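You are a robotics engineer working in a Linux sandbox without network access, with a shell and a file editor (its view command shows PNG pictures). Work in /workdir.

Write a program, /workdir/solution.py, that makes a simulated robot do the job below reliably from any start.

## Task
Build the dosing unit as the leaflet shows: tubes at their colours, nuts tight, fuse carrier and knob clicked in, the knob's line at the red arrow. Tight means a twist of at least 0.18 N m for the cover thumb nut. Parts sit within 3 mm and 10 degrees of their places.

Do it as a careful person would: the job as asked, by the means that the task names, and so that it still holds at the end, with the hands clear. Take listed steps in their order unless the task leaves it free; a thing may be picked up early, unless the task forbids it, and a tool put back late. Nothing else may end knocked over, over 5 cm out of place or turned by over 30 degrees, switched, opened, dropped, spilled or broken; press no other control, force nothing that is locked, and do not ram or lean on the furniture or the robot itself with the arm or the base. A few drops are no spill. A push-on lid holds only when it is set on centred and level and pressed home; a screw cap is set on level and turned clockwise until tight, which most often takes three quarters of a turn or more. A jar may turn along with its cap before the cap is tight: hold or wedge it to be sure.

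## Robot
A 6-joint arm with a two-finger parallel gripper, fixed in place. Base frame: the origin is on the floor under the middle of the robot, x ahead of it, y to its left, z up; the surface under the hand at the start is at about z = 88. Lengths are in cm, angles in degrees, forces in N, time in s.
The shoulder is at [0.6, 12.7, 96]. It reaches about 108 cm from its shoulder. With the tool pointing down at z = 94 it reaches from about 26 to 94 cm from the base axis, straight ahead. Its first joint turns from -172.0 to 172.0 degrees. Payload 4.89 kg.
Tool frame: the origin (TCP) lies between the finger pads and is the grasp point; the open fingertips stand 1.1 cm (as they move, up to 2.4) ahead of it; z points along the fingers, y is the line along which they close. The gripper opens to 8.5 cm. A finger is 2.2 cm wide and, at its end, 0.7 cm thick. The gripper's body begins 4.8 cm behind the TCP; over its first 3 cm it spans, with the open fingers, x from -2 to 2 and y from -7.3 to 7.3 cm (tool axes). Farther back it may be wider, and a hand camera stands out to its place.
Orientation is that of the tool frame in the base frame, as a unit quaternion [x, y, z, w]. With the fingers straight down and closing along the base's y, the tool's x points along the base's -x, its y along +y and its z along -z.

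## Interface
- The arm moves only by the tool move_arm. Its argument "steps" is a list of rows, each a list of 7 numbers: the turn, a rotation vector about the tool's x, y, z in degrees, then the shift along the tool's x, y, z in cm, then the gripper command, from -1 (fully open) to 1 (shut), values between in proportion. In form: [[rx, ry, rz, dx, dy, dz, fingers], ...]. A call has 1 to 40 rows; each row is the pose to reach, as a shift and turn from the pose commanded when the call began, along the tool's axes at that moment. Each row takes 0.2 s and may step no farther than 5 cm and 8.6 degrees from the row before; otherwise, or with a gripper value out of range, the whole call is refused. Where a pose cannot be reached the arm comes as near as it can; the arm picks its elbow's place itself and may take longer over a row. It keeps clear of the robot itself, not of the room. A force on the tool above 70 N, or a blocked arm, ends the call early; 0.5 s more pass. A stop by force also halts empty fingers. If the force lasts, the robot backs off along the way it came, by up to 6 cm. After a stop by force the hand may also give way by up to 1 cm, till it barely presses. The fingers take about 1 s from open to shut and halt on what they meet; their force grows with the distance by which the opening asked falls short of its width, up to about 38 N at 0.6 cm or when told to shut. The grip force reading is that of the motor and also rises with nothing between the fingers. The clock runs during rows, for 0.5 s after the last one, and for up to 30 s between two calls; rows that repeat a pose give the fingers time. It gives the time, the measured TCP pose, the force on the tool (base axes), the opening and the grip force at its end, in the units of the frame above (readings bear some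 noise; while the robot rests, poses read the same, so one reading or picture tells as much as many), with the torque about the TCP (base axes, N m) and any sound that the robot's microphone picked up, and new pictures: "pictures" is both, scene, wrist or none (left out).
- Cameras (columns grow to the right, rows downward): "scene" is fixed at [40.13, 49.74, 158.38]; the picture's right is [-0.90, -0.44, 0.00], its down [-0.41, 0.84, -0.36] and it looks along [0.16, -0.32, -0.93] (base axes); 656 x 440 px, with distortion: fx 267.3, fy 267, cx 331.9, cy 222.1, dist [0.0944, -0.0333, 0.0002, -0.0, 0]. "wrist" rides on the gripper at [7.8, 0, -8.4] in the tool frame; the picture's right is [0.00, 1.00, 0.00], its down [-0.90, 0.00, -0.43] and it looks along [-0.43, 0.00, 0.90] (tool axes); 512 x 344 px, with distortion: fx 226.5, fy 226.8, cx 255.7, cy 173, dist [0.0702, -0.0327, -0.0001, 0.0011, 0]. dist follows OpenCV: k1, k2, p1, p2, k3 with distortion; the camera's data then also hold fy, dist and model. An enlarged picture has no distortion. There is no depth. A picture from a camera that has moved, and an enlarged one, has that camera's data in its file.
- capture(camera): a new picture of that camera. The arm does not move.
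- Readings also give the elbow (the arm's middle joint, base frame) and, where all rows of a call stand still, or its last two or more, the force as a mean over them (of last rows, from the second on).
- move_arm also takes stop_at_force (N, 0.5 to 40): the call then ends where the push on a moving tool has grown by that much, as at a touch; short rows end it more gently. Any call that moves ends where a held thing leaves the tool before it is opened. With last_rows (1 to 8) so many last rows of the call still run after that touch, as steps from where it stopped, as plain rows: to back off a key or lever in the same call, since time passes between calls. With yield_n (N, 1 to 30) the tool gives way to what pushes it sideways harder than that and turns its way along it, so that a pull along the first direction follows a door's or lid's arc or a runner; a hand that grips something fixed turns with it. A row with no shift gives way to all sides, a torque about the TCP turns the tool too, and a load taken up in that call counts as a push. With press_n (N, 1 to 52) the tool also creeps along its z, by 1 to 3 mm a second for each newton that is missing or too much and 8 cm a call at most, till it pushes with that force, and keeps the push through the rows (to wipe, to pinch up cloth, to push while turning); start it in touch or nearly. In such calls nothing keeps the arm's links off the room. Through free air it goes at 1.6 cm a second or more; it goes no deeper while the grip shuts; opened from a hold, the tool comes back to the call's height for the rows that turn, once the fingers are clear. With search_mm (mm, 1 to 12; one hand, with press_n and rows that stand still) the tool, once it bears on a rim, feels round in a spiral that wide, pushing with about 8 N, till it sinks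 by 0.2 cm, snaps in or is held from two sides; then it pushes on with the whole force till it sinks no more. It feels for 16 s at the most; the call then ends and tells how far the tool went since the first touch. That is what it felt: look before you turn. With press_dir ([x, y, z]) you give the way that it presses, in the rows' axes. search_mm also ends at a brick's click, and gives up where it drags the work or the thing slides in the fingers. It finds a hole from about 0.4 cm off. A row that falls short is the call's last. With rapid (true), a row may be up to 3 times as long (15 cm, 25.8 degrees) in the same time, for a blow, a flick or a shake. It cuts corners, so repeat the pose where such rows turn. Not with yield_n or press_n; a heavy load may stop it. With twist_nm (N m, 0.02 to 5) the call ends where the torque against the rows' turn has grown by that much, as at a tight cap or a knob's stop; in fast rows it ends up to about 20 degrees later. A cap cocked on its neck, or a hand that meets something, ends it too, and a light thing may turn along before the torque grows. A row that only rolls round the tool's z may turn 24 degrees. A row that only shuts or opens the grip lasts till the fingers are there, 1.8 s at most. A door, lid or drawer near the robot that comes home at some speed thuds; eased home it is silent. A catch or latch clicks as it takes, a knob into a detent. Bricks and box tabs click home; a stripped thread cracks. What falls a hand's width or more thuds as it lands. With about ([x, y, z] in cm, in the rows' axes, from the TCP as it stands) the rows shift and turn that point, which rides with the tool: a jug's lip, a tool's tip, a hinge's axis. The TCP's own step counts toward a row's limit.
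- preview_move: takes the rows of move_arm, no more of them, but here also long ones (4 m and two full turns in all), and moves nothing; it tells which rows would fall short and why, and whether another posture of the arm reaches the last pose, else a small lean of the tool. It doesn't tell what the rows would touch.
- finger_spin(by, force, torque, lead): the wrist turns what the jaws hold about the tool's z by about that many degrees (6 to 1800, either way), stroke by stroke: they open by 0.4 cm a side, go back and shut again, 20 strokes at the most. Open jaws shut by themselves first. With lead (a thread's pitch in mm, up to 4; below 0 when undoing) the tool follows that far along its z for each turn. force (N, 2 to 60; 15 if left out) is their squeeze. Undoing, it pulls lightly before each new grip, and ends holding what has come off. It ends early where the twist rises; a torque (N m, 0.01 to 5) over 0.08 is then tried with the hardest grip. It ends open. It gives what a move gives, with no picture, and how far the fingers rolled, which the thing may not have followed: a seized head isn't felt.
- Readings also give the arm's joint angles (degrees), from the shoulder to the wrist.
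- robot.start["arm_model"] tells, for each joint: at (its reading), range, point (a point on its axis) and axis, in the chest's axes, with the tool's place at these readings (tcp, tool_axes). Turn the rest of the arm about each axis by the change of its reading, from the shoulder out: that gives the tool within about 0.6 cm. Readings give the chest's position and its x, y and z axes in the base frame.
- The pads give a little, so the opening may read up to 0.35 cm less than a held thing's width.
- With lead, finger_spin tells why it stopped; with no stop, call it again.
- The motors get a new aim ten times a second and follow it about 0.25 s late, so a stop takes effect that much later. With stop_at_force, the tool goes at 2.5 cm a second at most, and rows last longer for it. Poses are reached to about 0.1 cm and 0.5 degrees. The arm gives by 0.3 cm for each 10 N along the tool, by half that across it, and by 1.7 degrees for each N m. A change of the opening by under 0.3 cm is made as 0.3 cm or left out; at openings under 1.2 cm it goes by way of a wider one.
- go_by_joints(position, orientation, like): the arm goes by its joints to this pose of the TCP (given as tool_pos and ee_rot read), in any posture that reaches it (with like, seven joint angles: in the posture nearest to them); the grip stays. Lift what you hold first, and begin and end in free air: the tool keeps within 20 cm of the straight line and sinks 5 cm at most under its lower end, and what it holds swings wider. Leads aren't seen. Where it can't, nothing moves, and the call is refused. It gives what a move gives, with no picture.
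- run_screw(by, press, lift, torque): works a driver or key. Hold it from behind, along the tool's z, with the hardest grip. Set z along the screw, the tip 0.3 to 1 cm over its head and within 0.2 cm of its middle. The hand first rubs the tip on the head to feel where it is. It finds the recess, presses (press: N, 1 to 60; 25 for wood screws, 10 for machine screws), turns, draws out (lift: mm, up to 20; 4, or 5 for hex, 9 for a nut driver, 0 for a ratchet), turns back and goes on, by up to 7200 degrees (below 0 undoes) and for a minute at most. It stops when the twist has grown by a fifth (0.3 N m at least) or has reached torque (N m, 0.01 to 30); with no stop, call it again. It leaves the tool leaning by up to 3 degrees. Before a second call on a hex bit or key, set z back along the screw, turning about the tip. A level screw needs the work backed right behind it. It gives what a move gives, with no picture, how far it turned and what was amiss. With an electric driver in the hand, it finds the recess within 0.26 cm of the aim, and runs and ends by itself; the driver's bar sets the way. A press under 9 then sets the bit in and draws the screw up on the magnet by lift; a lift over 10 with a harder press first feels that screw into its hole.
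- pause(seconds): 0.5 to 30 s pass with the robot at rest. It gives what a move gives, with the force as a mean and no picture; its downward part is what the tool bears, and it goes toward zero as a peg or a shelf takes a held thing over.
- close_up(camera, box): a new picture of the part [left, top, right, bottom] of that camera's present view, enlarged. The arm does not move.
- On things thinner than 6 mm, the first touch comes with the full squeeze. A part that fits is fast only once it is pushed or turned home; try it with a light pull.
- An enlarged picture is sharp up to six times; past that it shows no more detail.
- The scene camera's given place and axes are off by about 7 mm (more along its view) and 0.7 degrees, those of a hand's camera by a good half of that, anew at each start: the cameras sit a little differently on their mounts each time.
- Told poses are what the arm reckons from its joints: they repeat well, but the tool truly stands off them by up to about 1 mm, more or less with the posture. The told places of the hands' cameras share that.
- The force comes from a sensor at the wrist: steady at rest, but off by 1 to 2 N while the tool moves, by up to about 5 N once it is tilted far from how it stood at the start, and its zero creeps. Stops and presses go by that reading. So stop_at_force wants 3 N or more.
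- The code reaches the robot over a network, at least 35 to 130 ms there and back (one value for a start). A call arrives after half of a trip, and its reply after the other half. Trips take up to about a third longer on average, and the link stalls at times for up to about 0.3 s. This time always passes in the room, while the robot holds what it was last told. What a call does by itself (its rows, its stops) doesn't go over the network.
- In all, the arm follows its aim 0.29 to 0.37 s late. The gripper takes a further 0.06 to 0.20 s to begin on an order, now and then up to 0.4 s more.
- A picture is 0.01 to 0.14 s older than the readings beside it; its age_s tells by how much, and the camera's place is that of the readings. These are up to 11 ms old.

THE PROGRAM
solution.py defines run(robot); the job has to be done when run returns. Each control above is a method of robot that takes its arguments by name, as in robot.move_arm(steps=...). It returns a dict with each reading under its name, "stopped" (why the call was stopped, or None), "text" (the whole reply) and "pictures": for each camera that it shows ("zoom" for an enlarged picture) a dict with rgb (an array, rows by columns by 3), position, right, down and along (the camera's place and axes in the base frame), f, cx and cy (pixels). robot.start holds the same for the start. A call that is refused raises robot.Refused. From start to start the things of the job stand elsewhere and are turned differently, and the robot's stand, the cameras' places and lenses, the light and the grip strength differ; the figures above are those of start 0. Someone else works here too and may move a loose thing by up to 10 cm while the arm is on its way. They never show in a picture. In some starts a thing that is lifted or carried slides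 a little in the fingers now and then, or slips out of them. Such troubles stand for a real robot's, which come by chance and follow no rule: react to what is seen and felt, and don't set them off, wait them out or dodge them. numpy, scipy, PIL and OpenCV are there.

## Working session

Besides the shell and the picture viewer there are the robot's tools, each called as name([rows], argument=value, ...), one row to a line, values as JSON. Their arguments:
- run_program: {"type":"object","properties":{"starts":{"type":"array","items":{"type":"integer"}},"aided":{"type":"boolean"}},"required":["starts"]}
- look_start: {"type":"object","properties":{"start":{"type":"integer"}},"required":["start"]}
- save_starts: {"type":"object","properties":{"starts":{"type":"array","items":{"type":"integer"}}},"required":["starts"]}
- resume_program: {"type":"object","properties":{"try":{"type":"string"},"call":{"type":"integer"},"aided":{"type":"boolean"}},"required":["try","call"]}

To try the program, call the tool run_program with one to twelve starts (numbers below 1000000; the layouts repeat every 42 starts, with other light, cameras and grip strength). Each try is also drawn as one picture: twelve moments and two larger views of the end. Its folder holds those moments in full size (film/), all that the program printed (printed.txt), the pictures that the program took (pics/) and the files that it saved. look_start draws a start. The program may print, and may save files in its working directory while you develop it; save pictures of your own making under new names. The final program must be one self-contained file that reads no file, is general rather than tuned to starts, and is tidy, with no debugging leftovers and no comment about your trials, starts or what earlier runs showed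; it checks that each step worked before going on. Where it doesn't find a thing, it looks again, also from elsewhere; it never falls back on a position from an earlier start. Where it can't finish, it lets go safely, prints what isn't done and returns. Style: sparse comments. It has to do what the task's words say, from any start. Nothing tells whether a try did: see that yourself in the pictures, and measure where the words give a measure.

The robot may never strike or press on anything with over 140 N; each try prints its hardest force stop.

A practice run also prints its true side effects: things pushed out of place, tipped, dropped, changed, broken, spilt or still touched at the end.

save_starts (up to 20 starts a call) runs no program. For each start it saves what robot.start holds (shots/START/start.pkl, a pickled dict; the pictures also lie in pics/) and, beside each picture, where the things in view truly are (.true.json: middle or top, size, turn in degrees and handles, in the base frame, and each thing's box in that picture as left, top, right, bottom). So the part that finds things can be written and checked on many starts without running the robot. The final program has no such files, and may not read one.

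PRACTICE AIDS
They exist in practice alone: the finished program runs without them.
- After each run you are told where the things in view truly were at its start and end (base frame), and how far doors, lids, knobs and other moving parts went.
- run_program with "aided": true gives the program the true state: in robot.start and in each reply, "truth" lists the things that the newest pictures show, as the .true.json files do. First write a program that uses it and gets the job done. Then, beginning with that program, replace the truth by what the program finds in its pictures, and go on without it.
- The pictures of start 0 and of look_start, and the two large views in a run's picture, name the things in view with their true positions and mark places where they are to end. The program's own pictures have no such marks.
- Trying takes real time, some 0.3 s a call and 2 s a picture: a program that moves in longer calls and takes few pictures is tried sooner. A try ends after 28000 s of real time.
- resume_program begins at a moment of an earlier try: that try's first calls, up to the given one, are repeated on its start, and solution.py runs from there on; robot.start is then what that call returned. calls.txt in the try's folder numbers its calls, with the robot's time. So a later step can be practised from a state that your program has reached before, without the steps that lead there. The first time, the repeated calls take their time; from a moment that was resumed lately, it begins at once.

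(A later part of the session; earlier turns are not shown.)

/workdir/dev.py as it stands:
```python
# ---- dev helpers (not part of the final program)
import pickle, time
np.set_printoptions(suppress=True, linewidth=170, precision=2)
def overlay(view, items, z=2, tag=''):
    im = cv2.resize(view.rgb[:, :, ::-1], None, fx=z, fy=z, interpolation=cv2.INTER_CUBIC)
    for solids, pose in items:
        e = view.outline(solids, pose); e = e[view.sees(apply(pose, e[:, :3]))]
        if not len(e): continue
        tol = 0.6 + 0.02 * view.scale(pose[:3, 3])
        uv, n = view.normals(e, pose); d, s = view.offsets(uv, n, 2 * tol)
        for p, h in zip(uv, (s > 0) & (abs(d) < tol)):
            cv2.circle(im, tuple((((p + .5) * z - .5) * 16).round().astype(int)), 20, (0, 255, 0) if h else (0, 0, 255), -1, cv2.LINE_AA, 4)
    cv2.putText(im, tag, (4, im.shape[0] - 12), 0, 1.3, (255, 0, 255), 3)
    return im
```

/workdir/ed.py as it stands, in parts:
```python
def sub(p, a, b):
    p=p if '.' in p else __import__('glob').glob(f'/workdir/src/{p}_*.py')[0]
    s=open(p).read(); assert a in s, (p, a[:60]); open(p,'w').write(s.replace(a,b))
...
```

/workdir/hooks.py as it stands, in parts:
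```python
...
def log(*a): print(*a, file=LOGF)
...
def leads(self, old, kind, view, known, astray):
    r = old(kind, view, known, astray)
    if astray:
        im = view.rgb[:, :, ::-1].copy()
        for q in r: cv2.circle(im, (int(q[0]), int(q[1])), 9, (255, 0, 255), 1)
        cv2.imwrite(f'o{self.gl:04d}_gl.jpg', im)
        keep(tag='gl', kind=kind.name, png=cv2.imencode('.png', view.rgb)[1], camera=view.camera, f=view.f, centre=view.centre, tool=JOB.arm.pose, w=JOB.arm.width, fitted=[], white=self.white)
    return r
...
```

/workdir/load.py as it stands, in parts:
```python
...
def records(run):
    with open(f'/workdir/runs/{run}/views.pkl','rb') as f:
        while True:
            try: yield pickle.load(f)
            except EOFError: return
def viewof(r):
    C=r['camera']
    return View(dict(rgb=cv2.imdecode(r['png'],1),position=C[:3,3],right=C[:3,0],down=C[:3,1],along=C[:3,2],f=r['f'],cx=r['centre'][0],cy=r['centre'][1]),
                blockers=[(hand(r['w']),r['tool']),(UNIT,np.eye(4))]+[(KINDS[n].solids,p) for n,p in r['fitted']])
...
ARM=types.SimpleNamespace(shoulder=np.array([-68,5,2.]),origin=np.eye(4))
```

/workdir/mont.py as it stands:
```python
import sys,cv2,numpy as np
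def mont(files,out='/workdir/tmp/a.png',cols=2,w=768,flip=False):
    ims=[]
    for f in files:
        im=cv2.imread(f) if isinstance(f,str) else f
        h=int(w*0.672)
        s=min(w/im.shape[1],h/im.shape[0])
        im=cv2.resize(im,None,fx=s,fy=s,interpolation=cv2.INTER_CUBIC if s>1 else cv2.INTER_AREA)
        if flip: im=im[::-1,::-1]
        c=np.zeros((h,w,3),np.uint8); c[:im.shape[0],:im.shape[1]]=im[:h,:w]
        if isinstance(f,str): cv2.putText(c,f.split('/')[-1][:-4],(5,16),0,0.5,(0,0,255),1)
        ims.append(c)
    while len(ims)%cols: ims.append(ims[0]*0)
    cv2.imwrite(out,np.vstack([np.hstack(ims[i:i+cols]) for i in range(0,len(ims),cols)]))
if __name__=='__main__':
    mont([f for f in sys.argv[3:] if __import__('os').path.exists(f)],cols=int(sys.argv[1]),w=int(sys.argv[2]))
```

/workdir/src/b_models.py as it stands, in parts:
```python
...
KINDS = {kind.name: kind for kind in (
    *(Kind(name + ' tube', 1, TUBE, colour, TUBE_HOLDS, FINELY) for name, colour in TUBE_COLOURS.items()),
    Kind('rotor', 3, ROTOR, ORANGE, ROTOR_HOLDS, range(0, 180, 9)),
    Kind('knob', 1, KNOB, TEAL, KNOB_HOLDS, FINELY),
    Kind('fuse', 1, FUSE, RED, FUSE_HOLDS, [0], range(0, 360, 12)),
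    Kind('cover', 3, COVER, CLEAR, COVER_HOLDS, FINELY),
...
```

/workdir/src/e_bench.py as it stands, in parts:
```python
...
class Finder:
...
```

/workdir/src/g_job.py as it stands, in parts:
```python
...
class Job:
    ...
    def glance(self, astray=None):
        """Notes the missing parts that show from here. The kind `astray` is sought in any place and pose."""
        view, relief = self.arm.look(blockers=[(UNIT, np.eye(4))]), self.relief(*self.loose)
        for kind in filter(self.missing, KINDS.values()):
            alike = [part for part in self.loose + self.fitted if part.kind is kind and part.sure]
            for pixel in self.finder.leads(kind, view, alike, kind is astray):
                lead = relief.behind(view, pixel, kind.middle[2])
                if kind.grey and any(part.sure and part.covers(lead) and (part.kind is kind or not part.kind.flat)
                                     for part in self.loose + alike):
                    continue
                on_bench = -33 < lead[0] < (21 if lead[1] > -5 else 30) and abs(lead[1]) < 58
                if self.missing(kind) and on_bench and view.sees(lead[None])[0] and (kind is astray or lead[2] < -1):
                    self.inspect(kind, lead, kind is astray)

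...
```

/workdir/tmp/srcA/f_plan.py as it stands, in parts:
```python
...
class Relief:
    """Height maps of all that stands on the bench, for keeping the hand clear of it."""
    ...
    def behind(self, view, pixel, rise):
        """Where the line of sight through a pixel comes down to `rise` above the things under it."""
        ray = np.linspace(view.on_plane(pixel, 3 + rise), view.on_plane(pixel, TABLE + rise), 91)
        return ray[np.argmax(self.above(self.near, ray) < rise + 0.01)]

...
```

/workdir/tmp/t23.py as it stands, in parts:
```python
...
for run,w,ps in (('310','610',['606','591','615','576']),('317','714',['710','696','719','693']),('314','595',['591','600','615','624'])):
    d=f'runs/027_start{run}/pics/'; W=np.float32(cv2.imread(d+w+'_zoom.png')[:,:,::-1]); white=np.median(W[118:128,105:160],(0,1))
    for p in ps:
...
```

View /workdir/tmp/a.png

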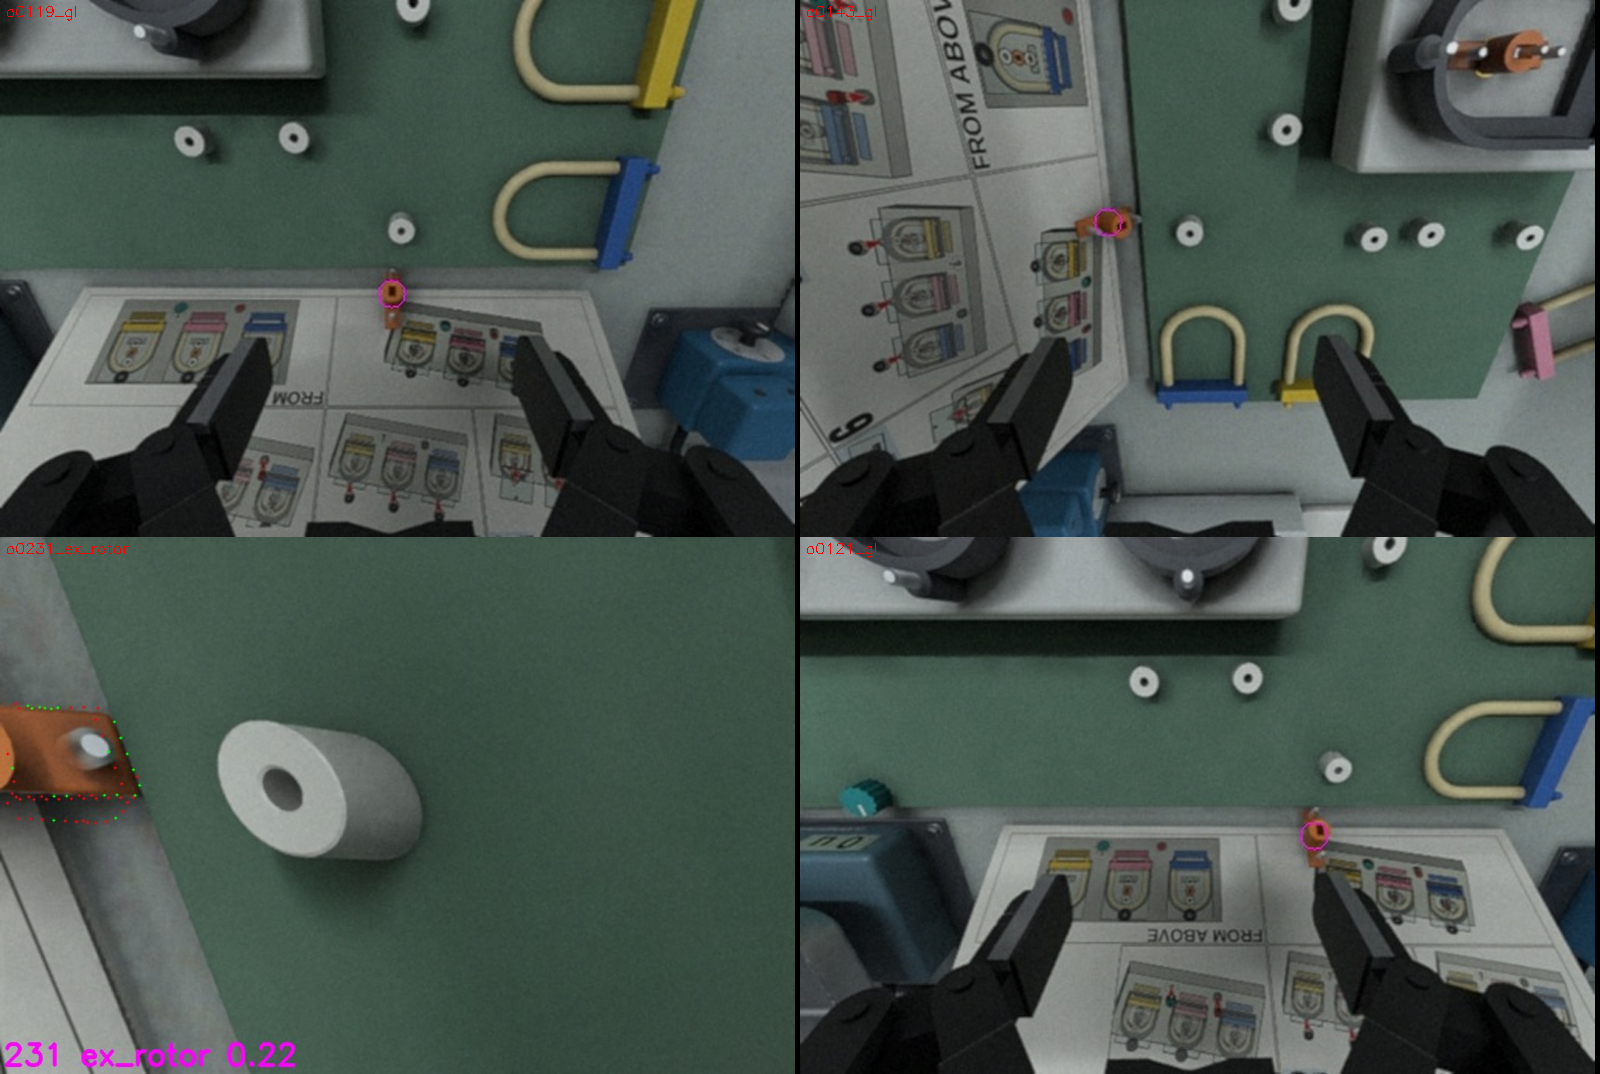

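```bash
cd /workdir && cat hooks.py; cat load.py; cat ed.py; grep -n "ORIGIN\|origin\|mount" runs/030_start380/log.txt | head
```

```text
import os, traceback
cv2.setNumThreads(1)
SKIP_TURN = True
DROP_P = 1
GUTTER_P = 0.12
ORIGIN_P = 0
GO_ON = True
WHEN = (0.7, 0.99)
LAST = 9
ODDS = dict(cover=.3, nut=.3, knob=.3, fuse=.3, tube=.17, rotor=.7, roller=.35)
RESUME = None
SPECIAL = lambda job: False
RNG = np.random.default_rng(); PEND = [None]
N = [0]; EVENTS = []; T0 = time.time()
LOGF = open('log.txt', 'w', buffering=1)
def log(*a): print(*a, file=LOGF)
def keep(**k):
    with open('views.pkl', 'ab') as f: pickle.dump(dict(n=N[0], **k), f)
class Spy:
    def __init__(s, robot):
        s.r = robot; s.start = robot.start; s.Refused = robot.Refused
    def __getattr__(s, name):
        def call(**kw):
            cut = None
            assert N[0] < 1300
            if name == 'move_arm' and PEND[0] is not None:
                st = kw['steps']; cut = int(PEND[0] * len(st)); PEND[0] = None
                kw['steps'] = st[:cut] + [[*x[:6], 1 - 2 * min(JOB.arm.width + 1.5, 8.5) / 8.5] for x in (st + st[-1:] * 2)[cut:cut + 3]]
            t0 = time.time(); r = getattr(s.r, name)(**kw); N[0] += 1
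            if cut is not None: r['text'] += '\nTEST left the tool'; r['stopped'] = 'test'
            if name not in ('close_up', 'capture'):
                known = ('chest', 'elbow', 'joint', 'ee_rot', 'mean force', 'time_s', 'tool_pos', 'ft_force', 'wrist_torque', 'gripper_width', 'grasp_force')
                extra = ' | '.join(l.split('; the commanded')[0] for l in r['text'].split('\n') if not l.startswith(known))
                T = inv(JOB.arm.origin) @ from_vector(np.r_[r['tool_pos'], Rotation.from_quat(r['ee_rot']).as_rotvec(degrees=True)])
                log(f"  #{N[0]} ({time.time()-t0:.0f}s) t{r['time_s']:.0f}", *(f'{k[:6]}={len(v) if k == "steps" else v}' for k, v in kw.items()), T[:3, 3], f"y{wrap(heading(T[:,1])-90):.0f} l{180-tilt(T):.0f} j{r['joint angles'][-1]:.0f} F{r['ft_force']} M{r['wrist_torque'][2]} w{r['gripper_width']} g{r['grasp_force']}", extra)
            return r
        return call
def snap(view, items, tag, **k):
    cv2.imwrite(f'o{N[0]:04d}_{tag.split()[0]}.jpg', overlay(view, items, tag=f'{N[0]} {tag}'), [1, 80])
    keep(tag=tag, png=cv2.imencode('.png', view.rgb)[1], camera=view.camera, f=view.f, centre=view.centre, tool=JOB.arm.pose, w=JOB.arm.width, fitted=[(p.kind.name, p.pose) for p in JOB.fitted], white=JOB.finder.white, **k)
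def hook(cls):
    def deco(f):
        old = getattr(cls, f.__name__)
        setattr(cls, f.__name__, lambda self, *a, **k: f(self, lambda *b, **c: old(self, *b, **c), *a, **k))
    return deco
def pv(T): return f'{T[:3,3]} yaw{heading(T[:,0]) if tilt(T)<60 else heading(-T[:,2]):.1f} tilt{tilt(T):.1f}'
@hook(Finder)
def examine(self, old, kind, view, lead, astray):
    p = old(kind, view, lead, astray); log('examine', N[0], kind.name, lead.round(1), pv(p.pose) if p.support else '', f'{p.support:.2f}')
    snap(view, [p.model] if p.support else [], f'ex_{kind.name} {p.support:.2f}', kind=kind.name, lead=lead, pose=p.pose, loose=[(q.kind.name, q.pose) for q in JOB.loose]); return p
@hook(Finder)
def examine_anyhow(self, old, kind, view, lead, *a):
    p = old(kind, view, lead, *a); log('anyhow', N[0], kind.name, pv(p.pose) if p.support else '', f'{p.support:.2f}')
    if p.support > .4: cv2.imwrite(f'o{N[0]:04d}_any.jpg', overlay(view, [p.model], tag=f'{N[0]} any {p.support:.2f} t{tilt(p.pose):.0f}'), [1, 80])
    return p
@hook(Finder)
def leads(self, old, kind, view, known, astray):
    r = old(kind, view, known, astray)
    if astray:
        im = view.rgb[:, :, ::-1].copy()
        for q in r: cv2.circle(im, (int(q[0]), int(q[1])), 9, (255, 0, 255), 1)
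        cv2.imwrite(f'o{self.gl:04d}_gl.jpg', im)
        keep(tag='gl', kind=kind.name, png=cv2.imencode('.png', view.rgb)[1], camera=view.camera, f=view.f, centre=view.centre, tool=JOB.arm.pose, w=JOB.arm.width, fitted=[], white=self.white)
    return r
@hook(Job)
def insert(self, old, *a):
    if self.may_drop:
        self.may_drop = False
        if not self.held.kind.flat and RNG.random() < GUTTER_P:
            self.travel(down((21.5, RNG.uniform(0, 25), 2), 0, 20)); EVENTS.append(f'{N[0]}:GUTTER'); PEND[0] = 0.3
            self.move(shift(z=.2) @ self.arm.pose, rest=3)
        PEND[0] = RNG.uniform(*WHEN)
    return old(*a)
@hook(Job)
def look(self, old, *a):
    self.view = old(*a); return self.view
@hook(Job)
def glance(self, old, *a):
    self.finder.gl = N[0] + 1; log('glance', N[0] + 1, [k.name for k in KINDS.values() if self.missing(k)]); return old(*a)
@hook(Job)
def choose(self, old, *a):
    p = old(*a)
    if p is NO_PLAN: log('plan NONE', [q.at for q in a[0]]); return p
    T = p.part.pose @ p.grip
    log('plan', f'{p.cost:.1f} w{p.width}', p.part.at, f'yaw{wrap(heading(T[:,1])-90):.0f} lean{180-tilt(T):.0f} tip', apply(p.grip, (0, 0, fingertip(p.width))), '->', pv(p.goal)); return p
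@hook(Job)
def measure_hold(self, old):
    h = self.held; v = old(); k = h.kind
    d = np.r_[apply(self.held.pose, k.middle) - apply(h.pose, k.middle), to_vector(self.held.pose @ inv(h.pose))[3:]]
    log('hold', N[0], k.name, d, round(self.held.support, 2))
    if norm(d[:3]) > .25 or abs(d[4]) > 4: EVENTS.append(f'{N[0]}:{k.name} slid {norm(d[:3]):.1f}/{d[4]:.0f}')
    b = v.blockers; v.blockers = b[:-1]
    snap(v, [(k.solids, self.arm.pose @ self.held.pose)], f'hold_{k.name} {self.held.support:.2f}', kind=k.name, before=h.pose, after=self.held.pose); v.blockers = b
    return v
@hook(Job)
def unit_error(self, old, view, place):
    e = old(view, place); log('unit', to_vector(inv(place) @ e @ place)[:3], round(view.support(UNIT, e), 2)); return e
@hook(Job)
def lower(self, old, *a, **k):
    r = old(*a, **k); log('lowered', round(r, 2)); return r
@hook(Job)
def seated(self, old, kind, seat):
    if SKIP_TURN and kind.name == 'nut': seat = shift(z=.55) @ seat
    try: return old(kind, seat)
    finally:
        v = self.view; s, p = v.blockers.pop() if v.blockers[-1][0] is kind.solids else (kind.solids, seat); su = v.support(s, p)
        log('seated', N[0], kind.name, to_vector(inv(seat) @ p), round(su, 2)); snap(v, [(s, p)], f'seat_{kind.name} {su:.2f}', kind=kind.name, seat=seat, pose=p)
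@hook(Job)
def tighten(self, old, seat):
    if SKIP_TURN:
        return self.release()
    return old(seat)
@hook(Job)
def install(self, old, name, seat):
    self.step += 1
    if self.step > LAST: return seat
    if SPECIAL(self):
        globals()['NO_PLAN'] = NO_PLAN._replace(cost=16.5); globals()['DROP_P'] = 0
        if name != 'cover': return seat
    if self.step <= self.skip: return self.fitted[min(self.step, len(self.fitted)) - 1].pose
    log('=====', name, seat[:3, 3], 'call', N[0], f'real {time.time()-T0:.0f} cpu {time.process_time():.0f}')
    keep(tag='state', name=name, step=self.step, study=self.study, origin=self.arm.origin, mount=self.arm.mount, white=self.finder.white, loose=[(p.kind.name, p.pose, p.support) for p in self.loose], fitted=[(p.kind.name, p.pose) for p in self.fitted])
    self.doing = name; self.may_drop = RNG.random() < DROP_P * ODDS[name.split()[-1]]
    if RNG.random() < ORIGIN_P:
        self.arm.origin = self.arm.origin @ shift(*RNG.uniform(-.8, .8, 2)) @ turn('z', RNG.uniform(-1.5, 1.5)); EVENTS.append(f'{N[0]}:ORIGIN')
    try: return old(name, seat)
    except Stuck as e:
        if not GO_ON: raise
        log('STUCK', N[0], e); EVENTS.append(f'{N[0]}:STUCK {e}'); self.recover(); self.fitted.append(Part(KINDS[name], shift(90, 90, -20))); return seat
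@hook(Job)
def follow_unit(self, old):
    o = self.arm.origin; old(); e = to_vector(inv(self.origin0) @ self.arm.origin)
    log('follow', N[0], to_vector(inv(o) @ self.arm.origin), 'left', e)
    if o is not self.arm.origin: EVENTS.append(f'{N[0]}:FOLLOWED left {norm(e[:3]):.2f}/{e[5]:.2f}')
@hook(Job)
def study_unit(self, old):
    self.step = self.skip = 0
    if not RESUME:
        self.study = old(); self.origin0 = self.arm.origin; log('study', self.study, to_vector(self.arm.origin)); return self.study
    with open(f'/workdir/runs/{RESUME[0]}/views.pkl', 'rb') as f:
        while True:
            try: r = pickle.load(f)
            except EOFError: break
            if r['n'] > RESUME[1]: break
            if r['tag'] == 'state': s = r
    self.arm.origin, self.arm.mount, self.finder, self.skip = s['origin'], s['mount'], Finder(s['white']), s['step'] - 1
    self.loose, self.fitted = ([Part(KINDS[n], *p) for n, *p in s[k]] for k in ('loose', 'fitted'))
    self.study = s['study']; self.origin0 = self.arm.origin; return self.study
def _mishap(self, text):
    Exception.__init__(self, text); log('MISHAP', N[0], text); EVENTS.append(f'{N[0]}:{getattr(JOB, "doing", "")}: {"TESTDROP" if "TEST" in JOB.arm.reply["text"] else text}')
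Mishap.__init__ = _mishap
def run(robot):
    global JOB
    JOB = Job(Spy(robot)); end = 'DONE'
    try: JOB.build(); JOB.leave()
    except Exception as e:
        log(traceback.format_exc()[-900:]); end = repr(e)
    log('END', end, len(JOB.fitted), EVENTS, f'real {time.time()-T0:.0f} cpu {time.process_time():.0f}')
    print(end, len(JOB.fitted), len(EVENTS))
import glob,sys
sys.path.insert(0,'/workdir'); sys.path.insert(0,'/workdir/tmp')
for _p in sorted(glob.glob('/workdir/src/*.py'))+['/workdir/dev.py']:
    exec(compile(open(_p).read(),_p,'exec'))
from mont import mont
def undist(p):
    K=np.array([[p['f'],0,p['cx']],[0,p['fy'],p['cy']],[0,0,1]]); K2=K.copy(); K2[1,1]=p['f']
    return {**p,'rgb':cv2.undistort(p['rgb'],K,np.array(p['dist']),None,K2)}
def true_unit(s):
    from lay2 import frame
    R,o,t,a=frame(s%42)
    return shift(*o,94)@turn('z',a)@shift(-3.55,2.04)
def toolT(e):
    T=shift(*e['p']); T[:3,:3]=Rotation.from_quat(e['q']).as_matrix(); return T
def survey(run):
    L=pickle.load(open(run+'/log.pkl','rb')); info=[e for e in L if 'unit' in e][0]; U,M=info['unit'],info['mount']
    import os; f=run.replace('runs/','tmp/cal_')+'.pkl'
    if os.path.exists(f): U,M=pickle.load(open(f,'rb'))
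    es=[e for e in L if e.get('cam')=='wrist' and 'dist' not in e['pic']]
    return U,M,[View(e['pic'],U,M,[(hand(e['w']),inv(U)@toolT(e))]) for e in es],es
def truths(es,U):
    seen={}
    for e in es:
        for t in e['truth'] or []:
            if 'centre' in t: seen[(t['name'],tuple(np.round(t['centre'],0)))]={**t,'u':apply(inv(U),t['centre'])}
    return [t for k,t in sorted(seen.items())]
def getwhite(v,U):
    P=(grid([-10.3,-9.3],[-15,-12,-9,-2,0,2,9,12,15],[0]))
    return np.median(sample(v.smooth,v.project(P[v.sees(P)])[None])[0],0)
def records(run):
    with open(f'/workdir/runs/{run}/views.pkl','rb') as f:
        while True:
            try: yield pickle.load(f)
            except EOFError: return
def viewof(r):
    C=r['camera']
    return View(dict(rgb=cv2.imdecode(r['png'],1),position=C[:3,3],right=C[:3,0],down=C[:3,1],along=C[:3,2],f=r['f'],cx=r['centre'][0],cy=r['centre'][1]),
                blockers=[(hand(r['w']),r['tool']),(UNIT,np.eye(4))]+[(KINDS[n].solids,p) for n,p in r['fitted']])
import types
ARM=types.SimpleNamespace(shoulder=np.array([-68,5,2.]),origin=np.eye(4))
def sub(p, a, b):
    p=p if '.' in p else __import__('glob').glob(f'/workdir/src/{p}_*.py')[0]
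    s=open(p).read(); assert a in s, (p, a[:60]); open(p,'w').write(s.replace(a,b))
def between(p, a, b, new):
    p=p if '.' in p else __import__('glob').glob(f'/workdir/src/{p}_*.py')[0]
    s=open(p).read(); i=s.index(a); j=s.index(b,i) if b else len(s); open(p,'w').write(s[:i]+new+s[j:])
```

```bash
cd /workdir && cat dev.py; cat build.py; grep -n "RESUME" -r runs/029_start345/solution.py | head -3 | cut -c1-900
```

```text
# ---- dev helpers (not part of the final program)
import pickle, time
np.set_printoptions(suppress=True, linewidth=170, precision=2)
def overlay(view, items, z=2, tag=''):
    im = cv2.resize(view.rgb[:, :, ::-1], None, fx=z, fy=z, interpolation=cv2.INTER_CUBIC)
    for solids, pose in items:
        e = view.outline(solids, pose); e = e[view.sees(apply(pose, e[:, :3]))]
        if not len(e): continue
        tol = 0.6 + 0.02 * view.scale(pose[:3, 3])
        uv, n = view.normals(e, pose); d, s = view.offsets(uv, n, 2 * tol)
        for p, h in zip(uv, (s > 0) & (abs(d) < tol)):
            cv2.circle(im, tuple((((p + .5) * z - .5) * 16).round().astype(int)), 20, (0, 255, 0) if h else (0, 0, 255), -1, cv2.LINE_AA, 4)
    cv2.putText(im, tag, (4, im.shape[0] - 12), 0, 1.3, (255, 0, 255), 3)
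    return im
import sys,glob
parts=sorted(glob.glob('/workdir/src/*.py'))
open('/workdir/solution.py','w').write('\n\n'.join(open(p).read().rstrip('\n')+'\n' for p in parts+sys.argv[1:]))
1705:RESUME = ('028_start345', 106)
1832:    if not RESUME:
1834:    with open(f'/workdir/runs/{RESUME[0]}/views.pkl', 'rb') as f:
```

```bash
cd /workdir && export OMP_NUM_THREADS=1 OPENBLAS_NUM_THREADS=1 && cat > tmp/t30.py <<'E'
exec(open('/workdir/load.py').read())
rel=Relief([],ARM,[])
for r in records('030_start380'):
    if r['tag']=='gl' and 118<r['n']<150:
        v=viewof(r); F=Finder(r['white']); k=KINDS[r['kind']]
        print(r['n'],[rel.behind(v,p,k.middle[2]).round(1) for p in F.leads(k,v,[],True)])
E
python3 tmp/t30.py
```

```text
119 [array([21. , 21.5, -4.2])]
121 [array([21.3, 21.6, -4. ])]
123 [array([21.3, 21.3, -4. ])]
125 [array([-0.5, 11.7,  1.4]), array([21.5, 21.7, -4. ])]
127 [array([-0.4, 12.2,  1.3]), array([21.7, 21.2, -4. ])]
129 []
131 [array([-0.3, 11.2,  1.4]), array([21.5, 21.9, -4. ])]
133 [array([-21.3,  11.7,  -4.6])]
135 [array([-21.4,  11.1,  -4.7]), array([-0.4, 11.4,  1.3])]
137 []
139 []
141 []
143 [array([-0.7, 11.2,  1.4]), array([ 0.4, 12. ,  1.9]), array([21.3, 21.6, -4. ])]
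145 [array([ 0.8, 11.8,  1.4]), array([21.5, 21.6, -4. ])]
147 [array([-20.7,  11.3,  -4.6]), array([ 0. , 11.4,  1.4]), array([21.5, 21.8, -4. ])]
149 []
```

```bash
cd /workdir && cat > tmp/e1.py <<'E'
exec(open('/workdir/ed.py').read())
sub('g',"(21 if lead[1] > -5 else 30)","(22.5 if lead[1] > -5 else 30)")
sub('/workdir/hooks.py',"RESUME = None","RESUME = ('030_start380', 116)")
sub('/workdir/hooks.py',"DROP_P = 1\n","DROP_P = 0\n")
sub('/workdir/hooks.py',"LAST = 9","LAST = 3")
E
python3 tmp/e1.py; python3 build.py dev.py hooks.py; sed -n 112,120p runs/030_start380/calls.txt | cut -c1-150
```

```text
112 277.9 s move_arm
113 279.8 s move_arm
114 281.3 s move_arm
115 282.7 s move_arm
116 286.8 s move_arm
117 286.9 s close_up
118 292.4 s move_arm
119 292.5 s close_up
120 294.5 s move_arm
```

resume_program(try="030_start380", call=116)

```text
start 380: the program ran to its end; ended at 528 s after 87 calls; force stops 0; side effects: none; picture: runs/031_start380/film.png
truly, at the start (base frame, cm): pump rotor middle [59.4, 61.1, 90.2], turned 78.0 degrees; pump roller middle [31.6, 52.5, 90.0], turned -45.0 degrees; pump roller middle [36.9, 57.4, 90.0], turned 22.0 degrees; detergent tube cartridge middle [40.2, 77.1, 90.0], turned -135.0 degrees; pump cover middle [72.7, 9.9, 90.0], turned 136.0 degrees; pump rotor middle [62.5, 53.7, 90.2], turned -28.0 degrees; pump roller middle [49.3, 69.4, 90.0], turned -37.0 degrees; pump roller middle [39.5, 60.5, 90.0], turned 32.0 degrees; softener tube cartridge middle [18.5, 52.2, 88.8], turned 163.0 degrees; pump cover middle [82.0, 19.5, 90.0], turned -150.0 degrees; pump rotor middle [72.8, 49.8, 90.2], turned 138.0 degrees; pump roller middle [54.5, 55.6, 90.0], turned 145.0 degrees; pump roller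 middle [49.7, 60.2, 90.0], turned -134.0 degrees; bleach tube cartridge middle [32.5, 69.4, 90.0], turned -135.0 degrees; pump cover middle [90.0, 30.8, 90.0], turned 135.0 degrees; cover thumb nut middle [71.2, 25.7, 89.9], turned 141.0 degrees
truly, at the end (base frame, cm): pump rotor middle [45.8, 51.1, 95.1], turned 135.0 degrees; pump roller middle [31.6, 52.5, 90.0], turned -45.0 degrees; pump roller middle [36.9, 57.4, 90.0], turned 22.0 degrees; detergent tube cartridge middle [40.2, 77.1, 90.0], turned -135.0 degrees; pump cover middle [72.7, 9.9, 90.0], turned 136.0 degrees; pump rotor middle [54.1, 42.7, 95.1], turned 135.0 degrees; pump roller middle [49.3, 69.4, 90.0], turned -37.0 degrees; pump roller middle [39.5, 60.5, 90.0], turned 31.0 degrees; softener tube cartridge middle [18.5, 52.2, 88.8], turned 163.0 degrees; pump cover middle [82.0, 19.5, 90.0], turned -150.0 degrees; pump rotor middle [62.4, 34.5, 95.1], turned 135.0 degrees; pump roller middle [54.5, 55.6, 90.0], turned 145.0 degrees; pump roller middle [49.7, 60.2, 90.0], turned -134.0 degrees; bleach tube cartridge middle [32.5, 69.4, 90.0], turned -135.0 degrees; pump cover middle [90.0, 30.8, 90.0], turned 135.0 degrees; cover thumb nut middle [71.2, 25.7, 89.9], turned 141.0 degrees
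rotor: it is no longer there
rotor: it is no longer there
DONE 3 2
```

```bash
cd /workdir && cut -c1-170 runs/031_start380/log.txt | head -70
```

```text
===== rotor [0.   0.   0.06] call 1 real 264 cpu 1
plan 1.6 w1.6 [13.69  1.79 -3.45] yaw-163 lean0 tip [-0.   0.   0.5] -> [0.   0.   0.06] yaw0.0 tilt0.0
  #2 (5s) t294 steps=25 [13.72  1.7   5.07] y-162 l0 j151 F[0.2, 0.0, 0.2] M-0.01 w4.61 g0.1 
  #3 (2s) t296 steps=2 stop_a=10 [13.7   1.68  2.13] y-162 l0 j151 F[0.7, 0.1, 0.4] M0.0 w4.61 g0.0 
examine 4 rotor [13.7  1.8 -3.5]  0.00
MISHAP 4 it is no longer there
  #5 (1s) t298 steps=3 [13.7   1.69  2.14] y-163 l0 j152 F[0.7, -0.3, 0.2] M-0.01 w5.18 g0.1 
  #6 (1s) t299 steps=3 [13.75  1.71  6.19] y-163 l0 j152 F[0.8, 0.0, 0.4] M0.01 w5.18 g0.1 
  #7 (4s) t305 steps=25 [-7.    0.04 14.96] y-0 l0 j-17 F[0.4, -0.1, -0.2] M-0.02 w8.51 g0.0 
follow 8 [ 0. -0. -0.  0.  0.  0.] left [ 0. -0. -0.  0.  0.  0.]
  #9 (3s) t310 steps=9 [13.73  1.82 11.96] y-0 l0 j-11 F[0.7, 0.1, 0.8] M-0.01 w8.51 g0.0 
glance 10 ['rotor']
examine 11 rotor [21.4 21.7 -4. ]  0.00
anyhow 11 rotor [21.65 21.51 -4.21] yaw-179.6 tilt50.0 0.86
plan 3.9 w1.6 [20.62 21.51 -3.34] yaw0 lean20 tip [ 0.52 -0.    0.84] -> [0.   0.   0.06] yaw0.0 tilt0.0
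  #12 (7s) t320 steps=9 [19.8  21.61  2.16] y0 l20 j3 F[0.3, 0.5, 0.0] M-0.01 w4.61 g0.1 
examine 13 rotor [20.6 21.5 -3.3]  0.00
anyhow 13 rotor [21.66 21.51 -4.18] yaw179.8 tilt50.1 0.88
plan 15.2 w1.6 [20.62 21.5  -3.32] yaw0 lean30 tip [ 0.43 -0.    0.76] -> [-21.   0.  -6.] yaw150.0 tilt0.0
  #14 (8s) t332 steps=5 stop_a=10 [19.57 21.53  2.07] y0 l30 j3 F[1.0, 0.2, 1.5] M0.05 w2.59 g0.0 
  #15 (2s) t334 steps=1 stop_a=8 [19.6  21.55 -1.93] y0 l30 j3 F[0.5, 0.6, 1.4] M0.04 w2.59 g0.1 
  #16 (2s) t336 steps=3 [19.6  21.55 -1.93] y0 l30 j3 F[0.5, 0.7, 1.3] M0.04 w1.57 g38.6 
  #17 (2s) t338 steps=3 [19.57 21.55  2.04] y0 l30 j3 F[0.4, -0.5, 0.9] M0.05 w1.57 g38.2 
  #18 (5s) t342 steps=16 [-20.62  -0.19   9.56] y-30 l20 j5 F[0.6, 0.6, 0.3] M0.02 w1.57 g38.5 
  #19 (6s) t347 steps=4 stop_a=10 [-20.57  -0.24  -1.5 ] y-30 l20 j5 F[0.7, -0.7, 0.5] M-0.05 w1.57 g39.3 
hold 20 rotor [ 0.08  0.03  0.    0.11  0.86 -0.01] 0.78
  #21 (2s) t348 steps=1 [-20.58  -0.24  -1.49] y-30 l19 j5 F[0.4, -0.6, 0.6] M-0.04 w1.57 g38.9 
  #22 (3s) t351 steps=7 stop_a=4 [-20.59  -0.22  -2.87] y-30 l19 j6 F[0.4, -0.3, 1.2] M-0.01 w1.57 g39.1 stopped in row 7: the force on the tool changed by as much as was
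lowered 0.13
  #23 (2s) t352 steps=3 [-20.59  -0.22  -2.87] y-30 l19 j6 F[0.6, -0.8, 0.5] M-0.03 w2.18 g0.1 
  #24 (1s) t354 steps=3 [-20.59  -0.22   1.14] y-30 l19 j6 F[0.6, 0.0, -0.1] M-0.04 w2.18 g0.0 
plan 1.0 w1.6 [-21.     0.    -4.65] yaw-30 lean0 tip [-0.   0.   0.5] -> [0.   0.   0.06] yaw180.0 tilt0.0
  #25 (2s) t356 steps=6 [-21.     0.01   0.92] y-30 l0 j7 F[0.9, -0.3, 0.1] M-0.02 w4.64 g0.0 
examine 26 rotor [-21.    0.   -4.6] [-20.96  -0.03  -6.02] yaw150.3 tilt0.0 0.88
plan 1.0 w1.6 [-20.96  -0.03  -4.67] yaw-30 lean0 tip [-0.   0.   0.5] -> [0.   0.   0.06] yaw180.0 tilt0.0
  #27 (1s) t358 steps=4 stop_a=10 [-20.95  -0.08   0.92] y-30 l0 j7 F[0.4, -1.0, -0.2] M0.0 w2.62 g0.1 
  #28 (2s) t360 steps=1 stop_a=8 [-20.97  -0.    -3.14] y-30 l0 j7 F[0.3, -0.1, 0.6] M0.0 w2.62 g0.1 
  #29 (2s) t362 steps=3 [-20.97   0.01  -3.13] y-30 l0 j7 F[0.9, 0.0, 0.7] M0.0 w1.57 g38.7 
  #30 (2s) t364 steps=3 [-20.96  -0.02   0.86] y-30 l0 j7 F[-0.4, -0.3, -0.1] M-0.02 w1.57 g38.4 
  #31 (3s) t366 steps=10 [-0.08  0.03  7.85] y-0 l0 j-15 F[0.0, -0.1, 0.4] M-0.01 w1.57 g38.8 
  #32 (2s) t368 steps=2 stop_a=10 [-0.05 -0.    6.76] y-0 l0 j-15 F[0.5, -0.1, 0.7] M0.01 w1.57 g38.8 
hold 33 rotor [-0.    0.05  0.   -0.07 -0.29 -0.16] 0.77
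unit [-0.04 -0.01 -0.01] 0.85
  #34 (2s) t369 steps=1 [ 0.   -0.06  6.76] y-0 l1 j-15 F[0.4, 0.0, 0.3] M0.01 w1.57 g39.0 
  #35 (9s) t373 steps=15 stop_a=6 [ 0.03 -0.04  3.  ] y-0 l1 j-15 F[0.8, 0.3, 0.5] M0.0 w1.57 g38.5 stopped in row 15: the force on the tool changed by as much as was ask
lowered 0.06
  #36 (2s) t375 steps=3 [ 0.03 -0.04  3.  ] y-0 l1 j-15 F[1.0, 0.2, 0.6] M0.0 w2.18 g0.0 
  #37 (1s) t376 steps=3 [-0.02 -0.04  6.95] y-0 l1 j-15 F[0.9, 0.3, -0.5] M-0.02 w2.18 g0.1 
  #38 (1s) t378 steps=1 [-0.02 -0.04  6.94] y-0 l1 j-15 F[0.9, 0.6, -0.1] M-0.01 w8.51 g0.0 
unit [-0.03 -0.   -0.  ] 0.9
seated 39 rotor [-0.03  0.04  0.01  0.15  0.02 -0.01] 0.87
===== rotor [  0.   -11.8    0.06] call 39 real 379 cpu 24
plan 15.2 w4.1 [-21.    12.    -5.17] yaw90 lean45 tip [-0.    0.21  0.9 ] -> [-3.  32.  -4.8] yaw120.0 tilt0.0
  #40 (6s) t387 steps=21 [-21.03  13.14   4.62] y90 l45 j-68 F[1.5, 0.9, -1.2] M-0.13 w7.1 g0.1 
  #41 (2s) t389 steps=2 stop_a=10 [-21.    13.12   0.6 ] y90 l45 j-68 F[0.9, 1.2, -1.1] M-0.1 w7.1 g0.1 
examine 42 rotor [-21.   12.   -5.2] [-21.01  12.83  -6.  ] yaw79.1 tilt0.0 0.21
MISHAP 42 it is no longer there
  #43 (1s) t391 steps=3 [-20.99  13.13   0.61] y90 l45 j-68 F[1.0, 1.4, -1.1] M-0.11 w7.71 g0.1 
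  #44 (1s) t392 steps=3 [-20.99  13.14   4.6 ] y90 l45 j-68 F[1.1, 0.6, -1.5] M-0.08 w7.71 g0.0 
  #45 (4s) t397 steps=21 [-6.96  0.02 15.  ] y0 l0 j-17 F[0.0, -0.5, 0.8] M0.0 w8.51 g0.1 
follow 46 [ 0. -0. -0.  0.  0.  0.] left [ 0. -0. -0.  0.  0.  0.]
  #47 (3s) t402 steps=8 [-20.99  12.02  12.09] y0 l0 j-7 F[0.7, 0.0, 0.2] M-0.01 w8.51 g0.1 
glance 48 ['rotor']
examine 49 rotor [-21.3  11.5  -4.6] [-22.12  11.5   -6.  ] yaw53.5 tilt0.0 0.20
anyhow 49 rotor [-21.12  10.66  -5.15] yaw-90.4 tilt93.0 0.74
plan 21.7 w4.1 [-21.11  12.    -5.22] yaw90 lean48 tip [-0.   -0.21  0.9 ] -> [-3.  32.  -4.8] yaw-60.0 tilt0.0
  #50 (9s) t416 steps=22 [-21.14  13.23   0.54] y90 l48 j-65 F[1.0, 1.1, -1.1] M-0.1 w7.1 g0.1 
examine 51 rotor [-21.1  12.   -5.2] [-21.09  12.51  -6.  ] yaw-170.8 tilt0.0 0.16
anyhow 51 rotor [-21.12  10.67  -4.97] yaw-90.1 tilt101.1 0.77
plan 29.1 w4.8 [-21.11  11.99  -5.23] yaw89 lean12 tip [ 0.   -0.1   0.17] -> [-21.68  -1.17  -5.17] yaw-120.0 tilt90.0
```

```bash
cd /workdir && cat > tmp/e1.py <<'E'
exec(open('/workdir/ed.py').read())
sub('/workdir/hooks.py',"RESUME = ('030_start380', 116)","RESUME = None")
E
python3 tmp/e1.py; python3 build.py; grep -c "pickle\|hook\|log(" solution.py; awk 'length>120' solution.py | wc -l; python3 -m pyflakes solution.py 2>&1 | head; ls runs | grep 027 | sed 's/027_start//' | awk '{printf "%d ", $1%42}'; echo; python3 -c "print([(s,s%42) for s in range(420,462,1)][:3])"; grep -n "#" solution.py
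```

```text
0
0
python3.13: No module named pyflakes
6 9 13 16 20 23 27 30 34 37 41 2 
[(420, 0), (421, 1), (422, 2)]
17:# ---------------------------------------------------------------- geometry
94:# ---------------------------------------------------------------- solids and their edges
260:# ---------------------------------------------------------------- the unit, its parts and the hand
261:# The unit's frame lies on its top at the middle shaft, with x towards the studs.
297:# What stands about the unit, as ranges of x and y and a top, for the hand to keep clear of.
354:# Colours are a hue with its tolerance, then ranges of saturation and of brightness against the unit's case.
419:# ---------------------------------------------------------------- fitting models to pictures
590:    # Rolls about the line of sight and changes of distance are complex factors on the outline.
666:# ---------------------------------------------------------------- the arm
778:# ---------------------------------------------------------------- finding the parts
947:# ---------------------------------------------------------------- choosing grips and routes
1120:# A way to put a part down: how far that is from done, its poses, and the lean at which it is next taken.
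1210:# ---------------------------------------------------------------- the job
1217:# From how far above and in front a part comes down, how proud it may then stand, and the turns at which it fits.
1241:    # ------------------------------------------------------------ looking
1376:    # ------------------------------------------------------------ handling
1530:    # ------------------------------------------------------------ assembling
```

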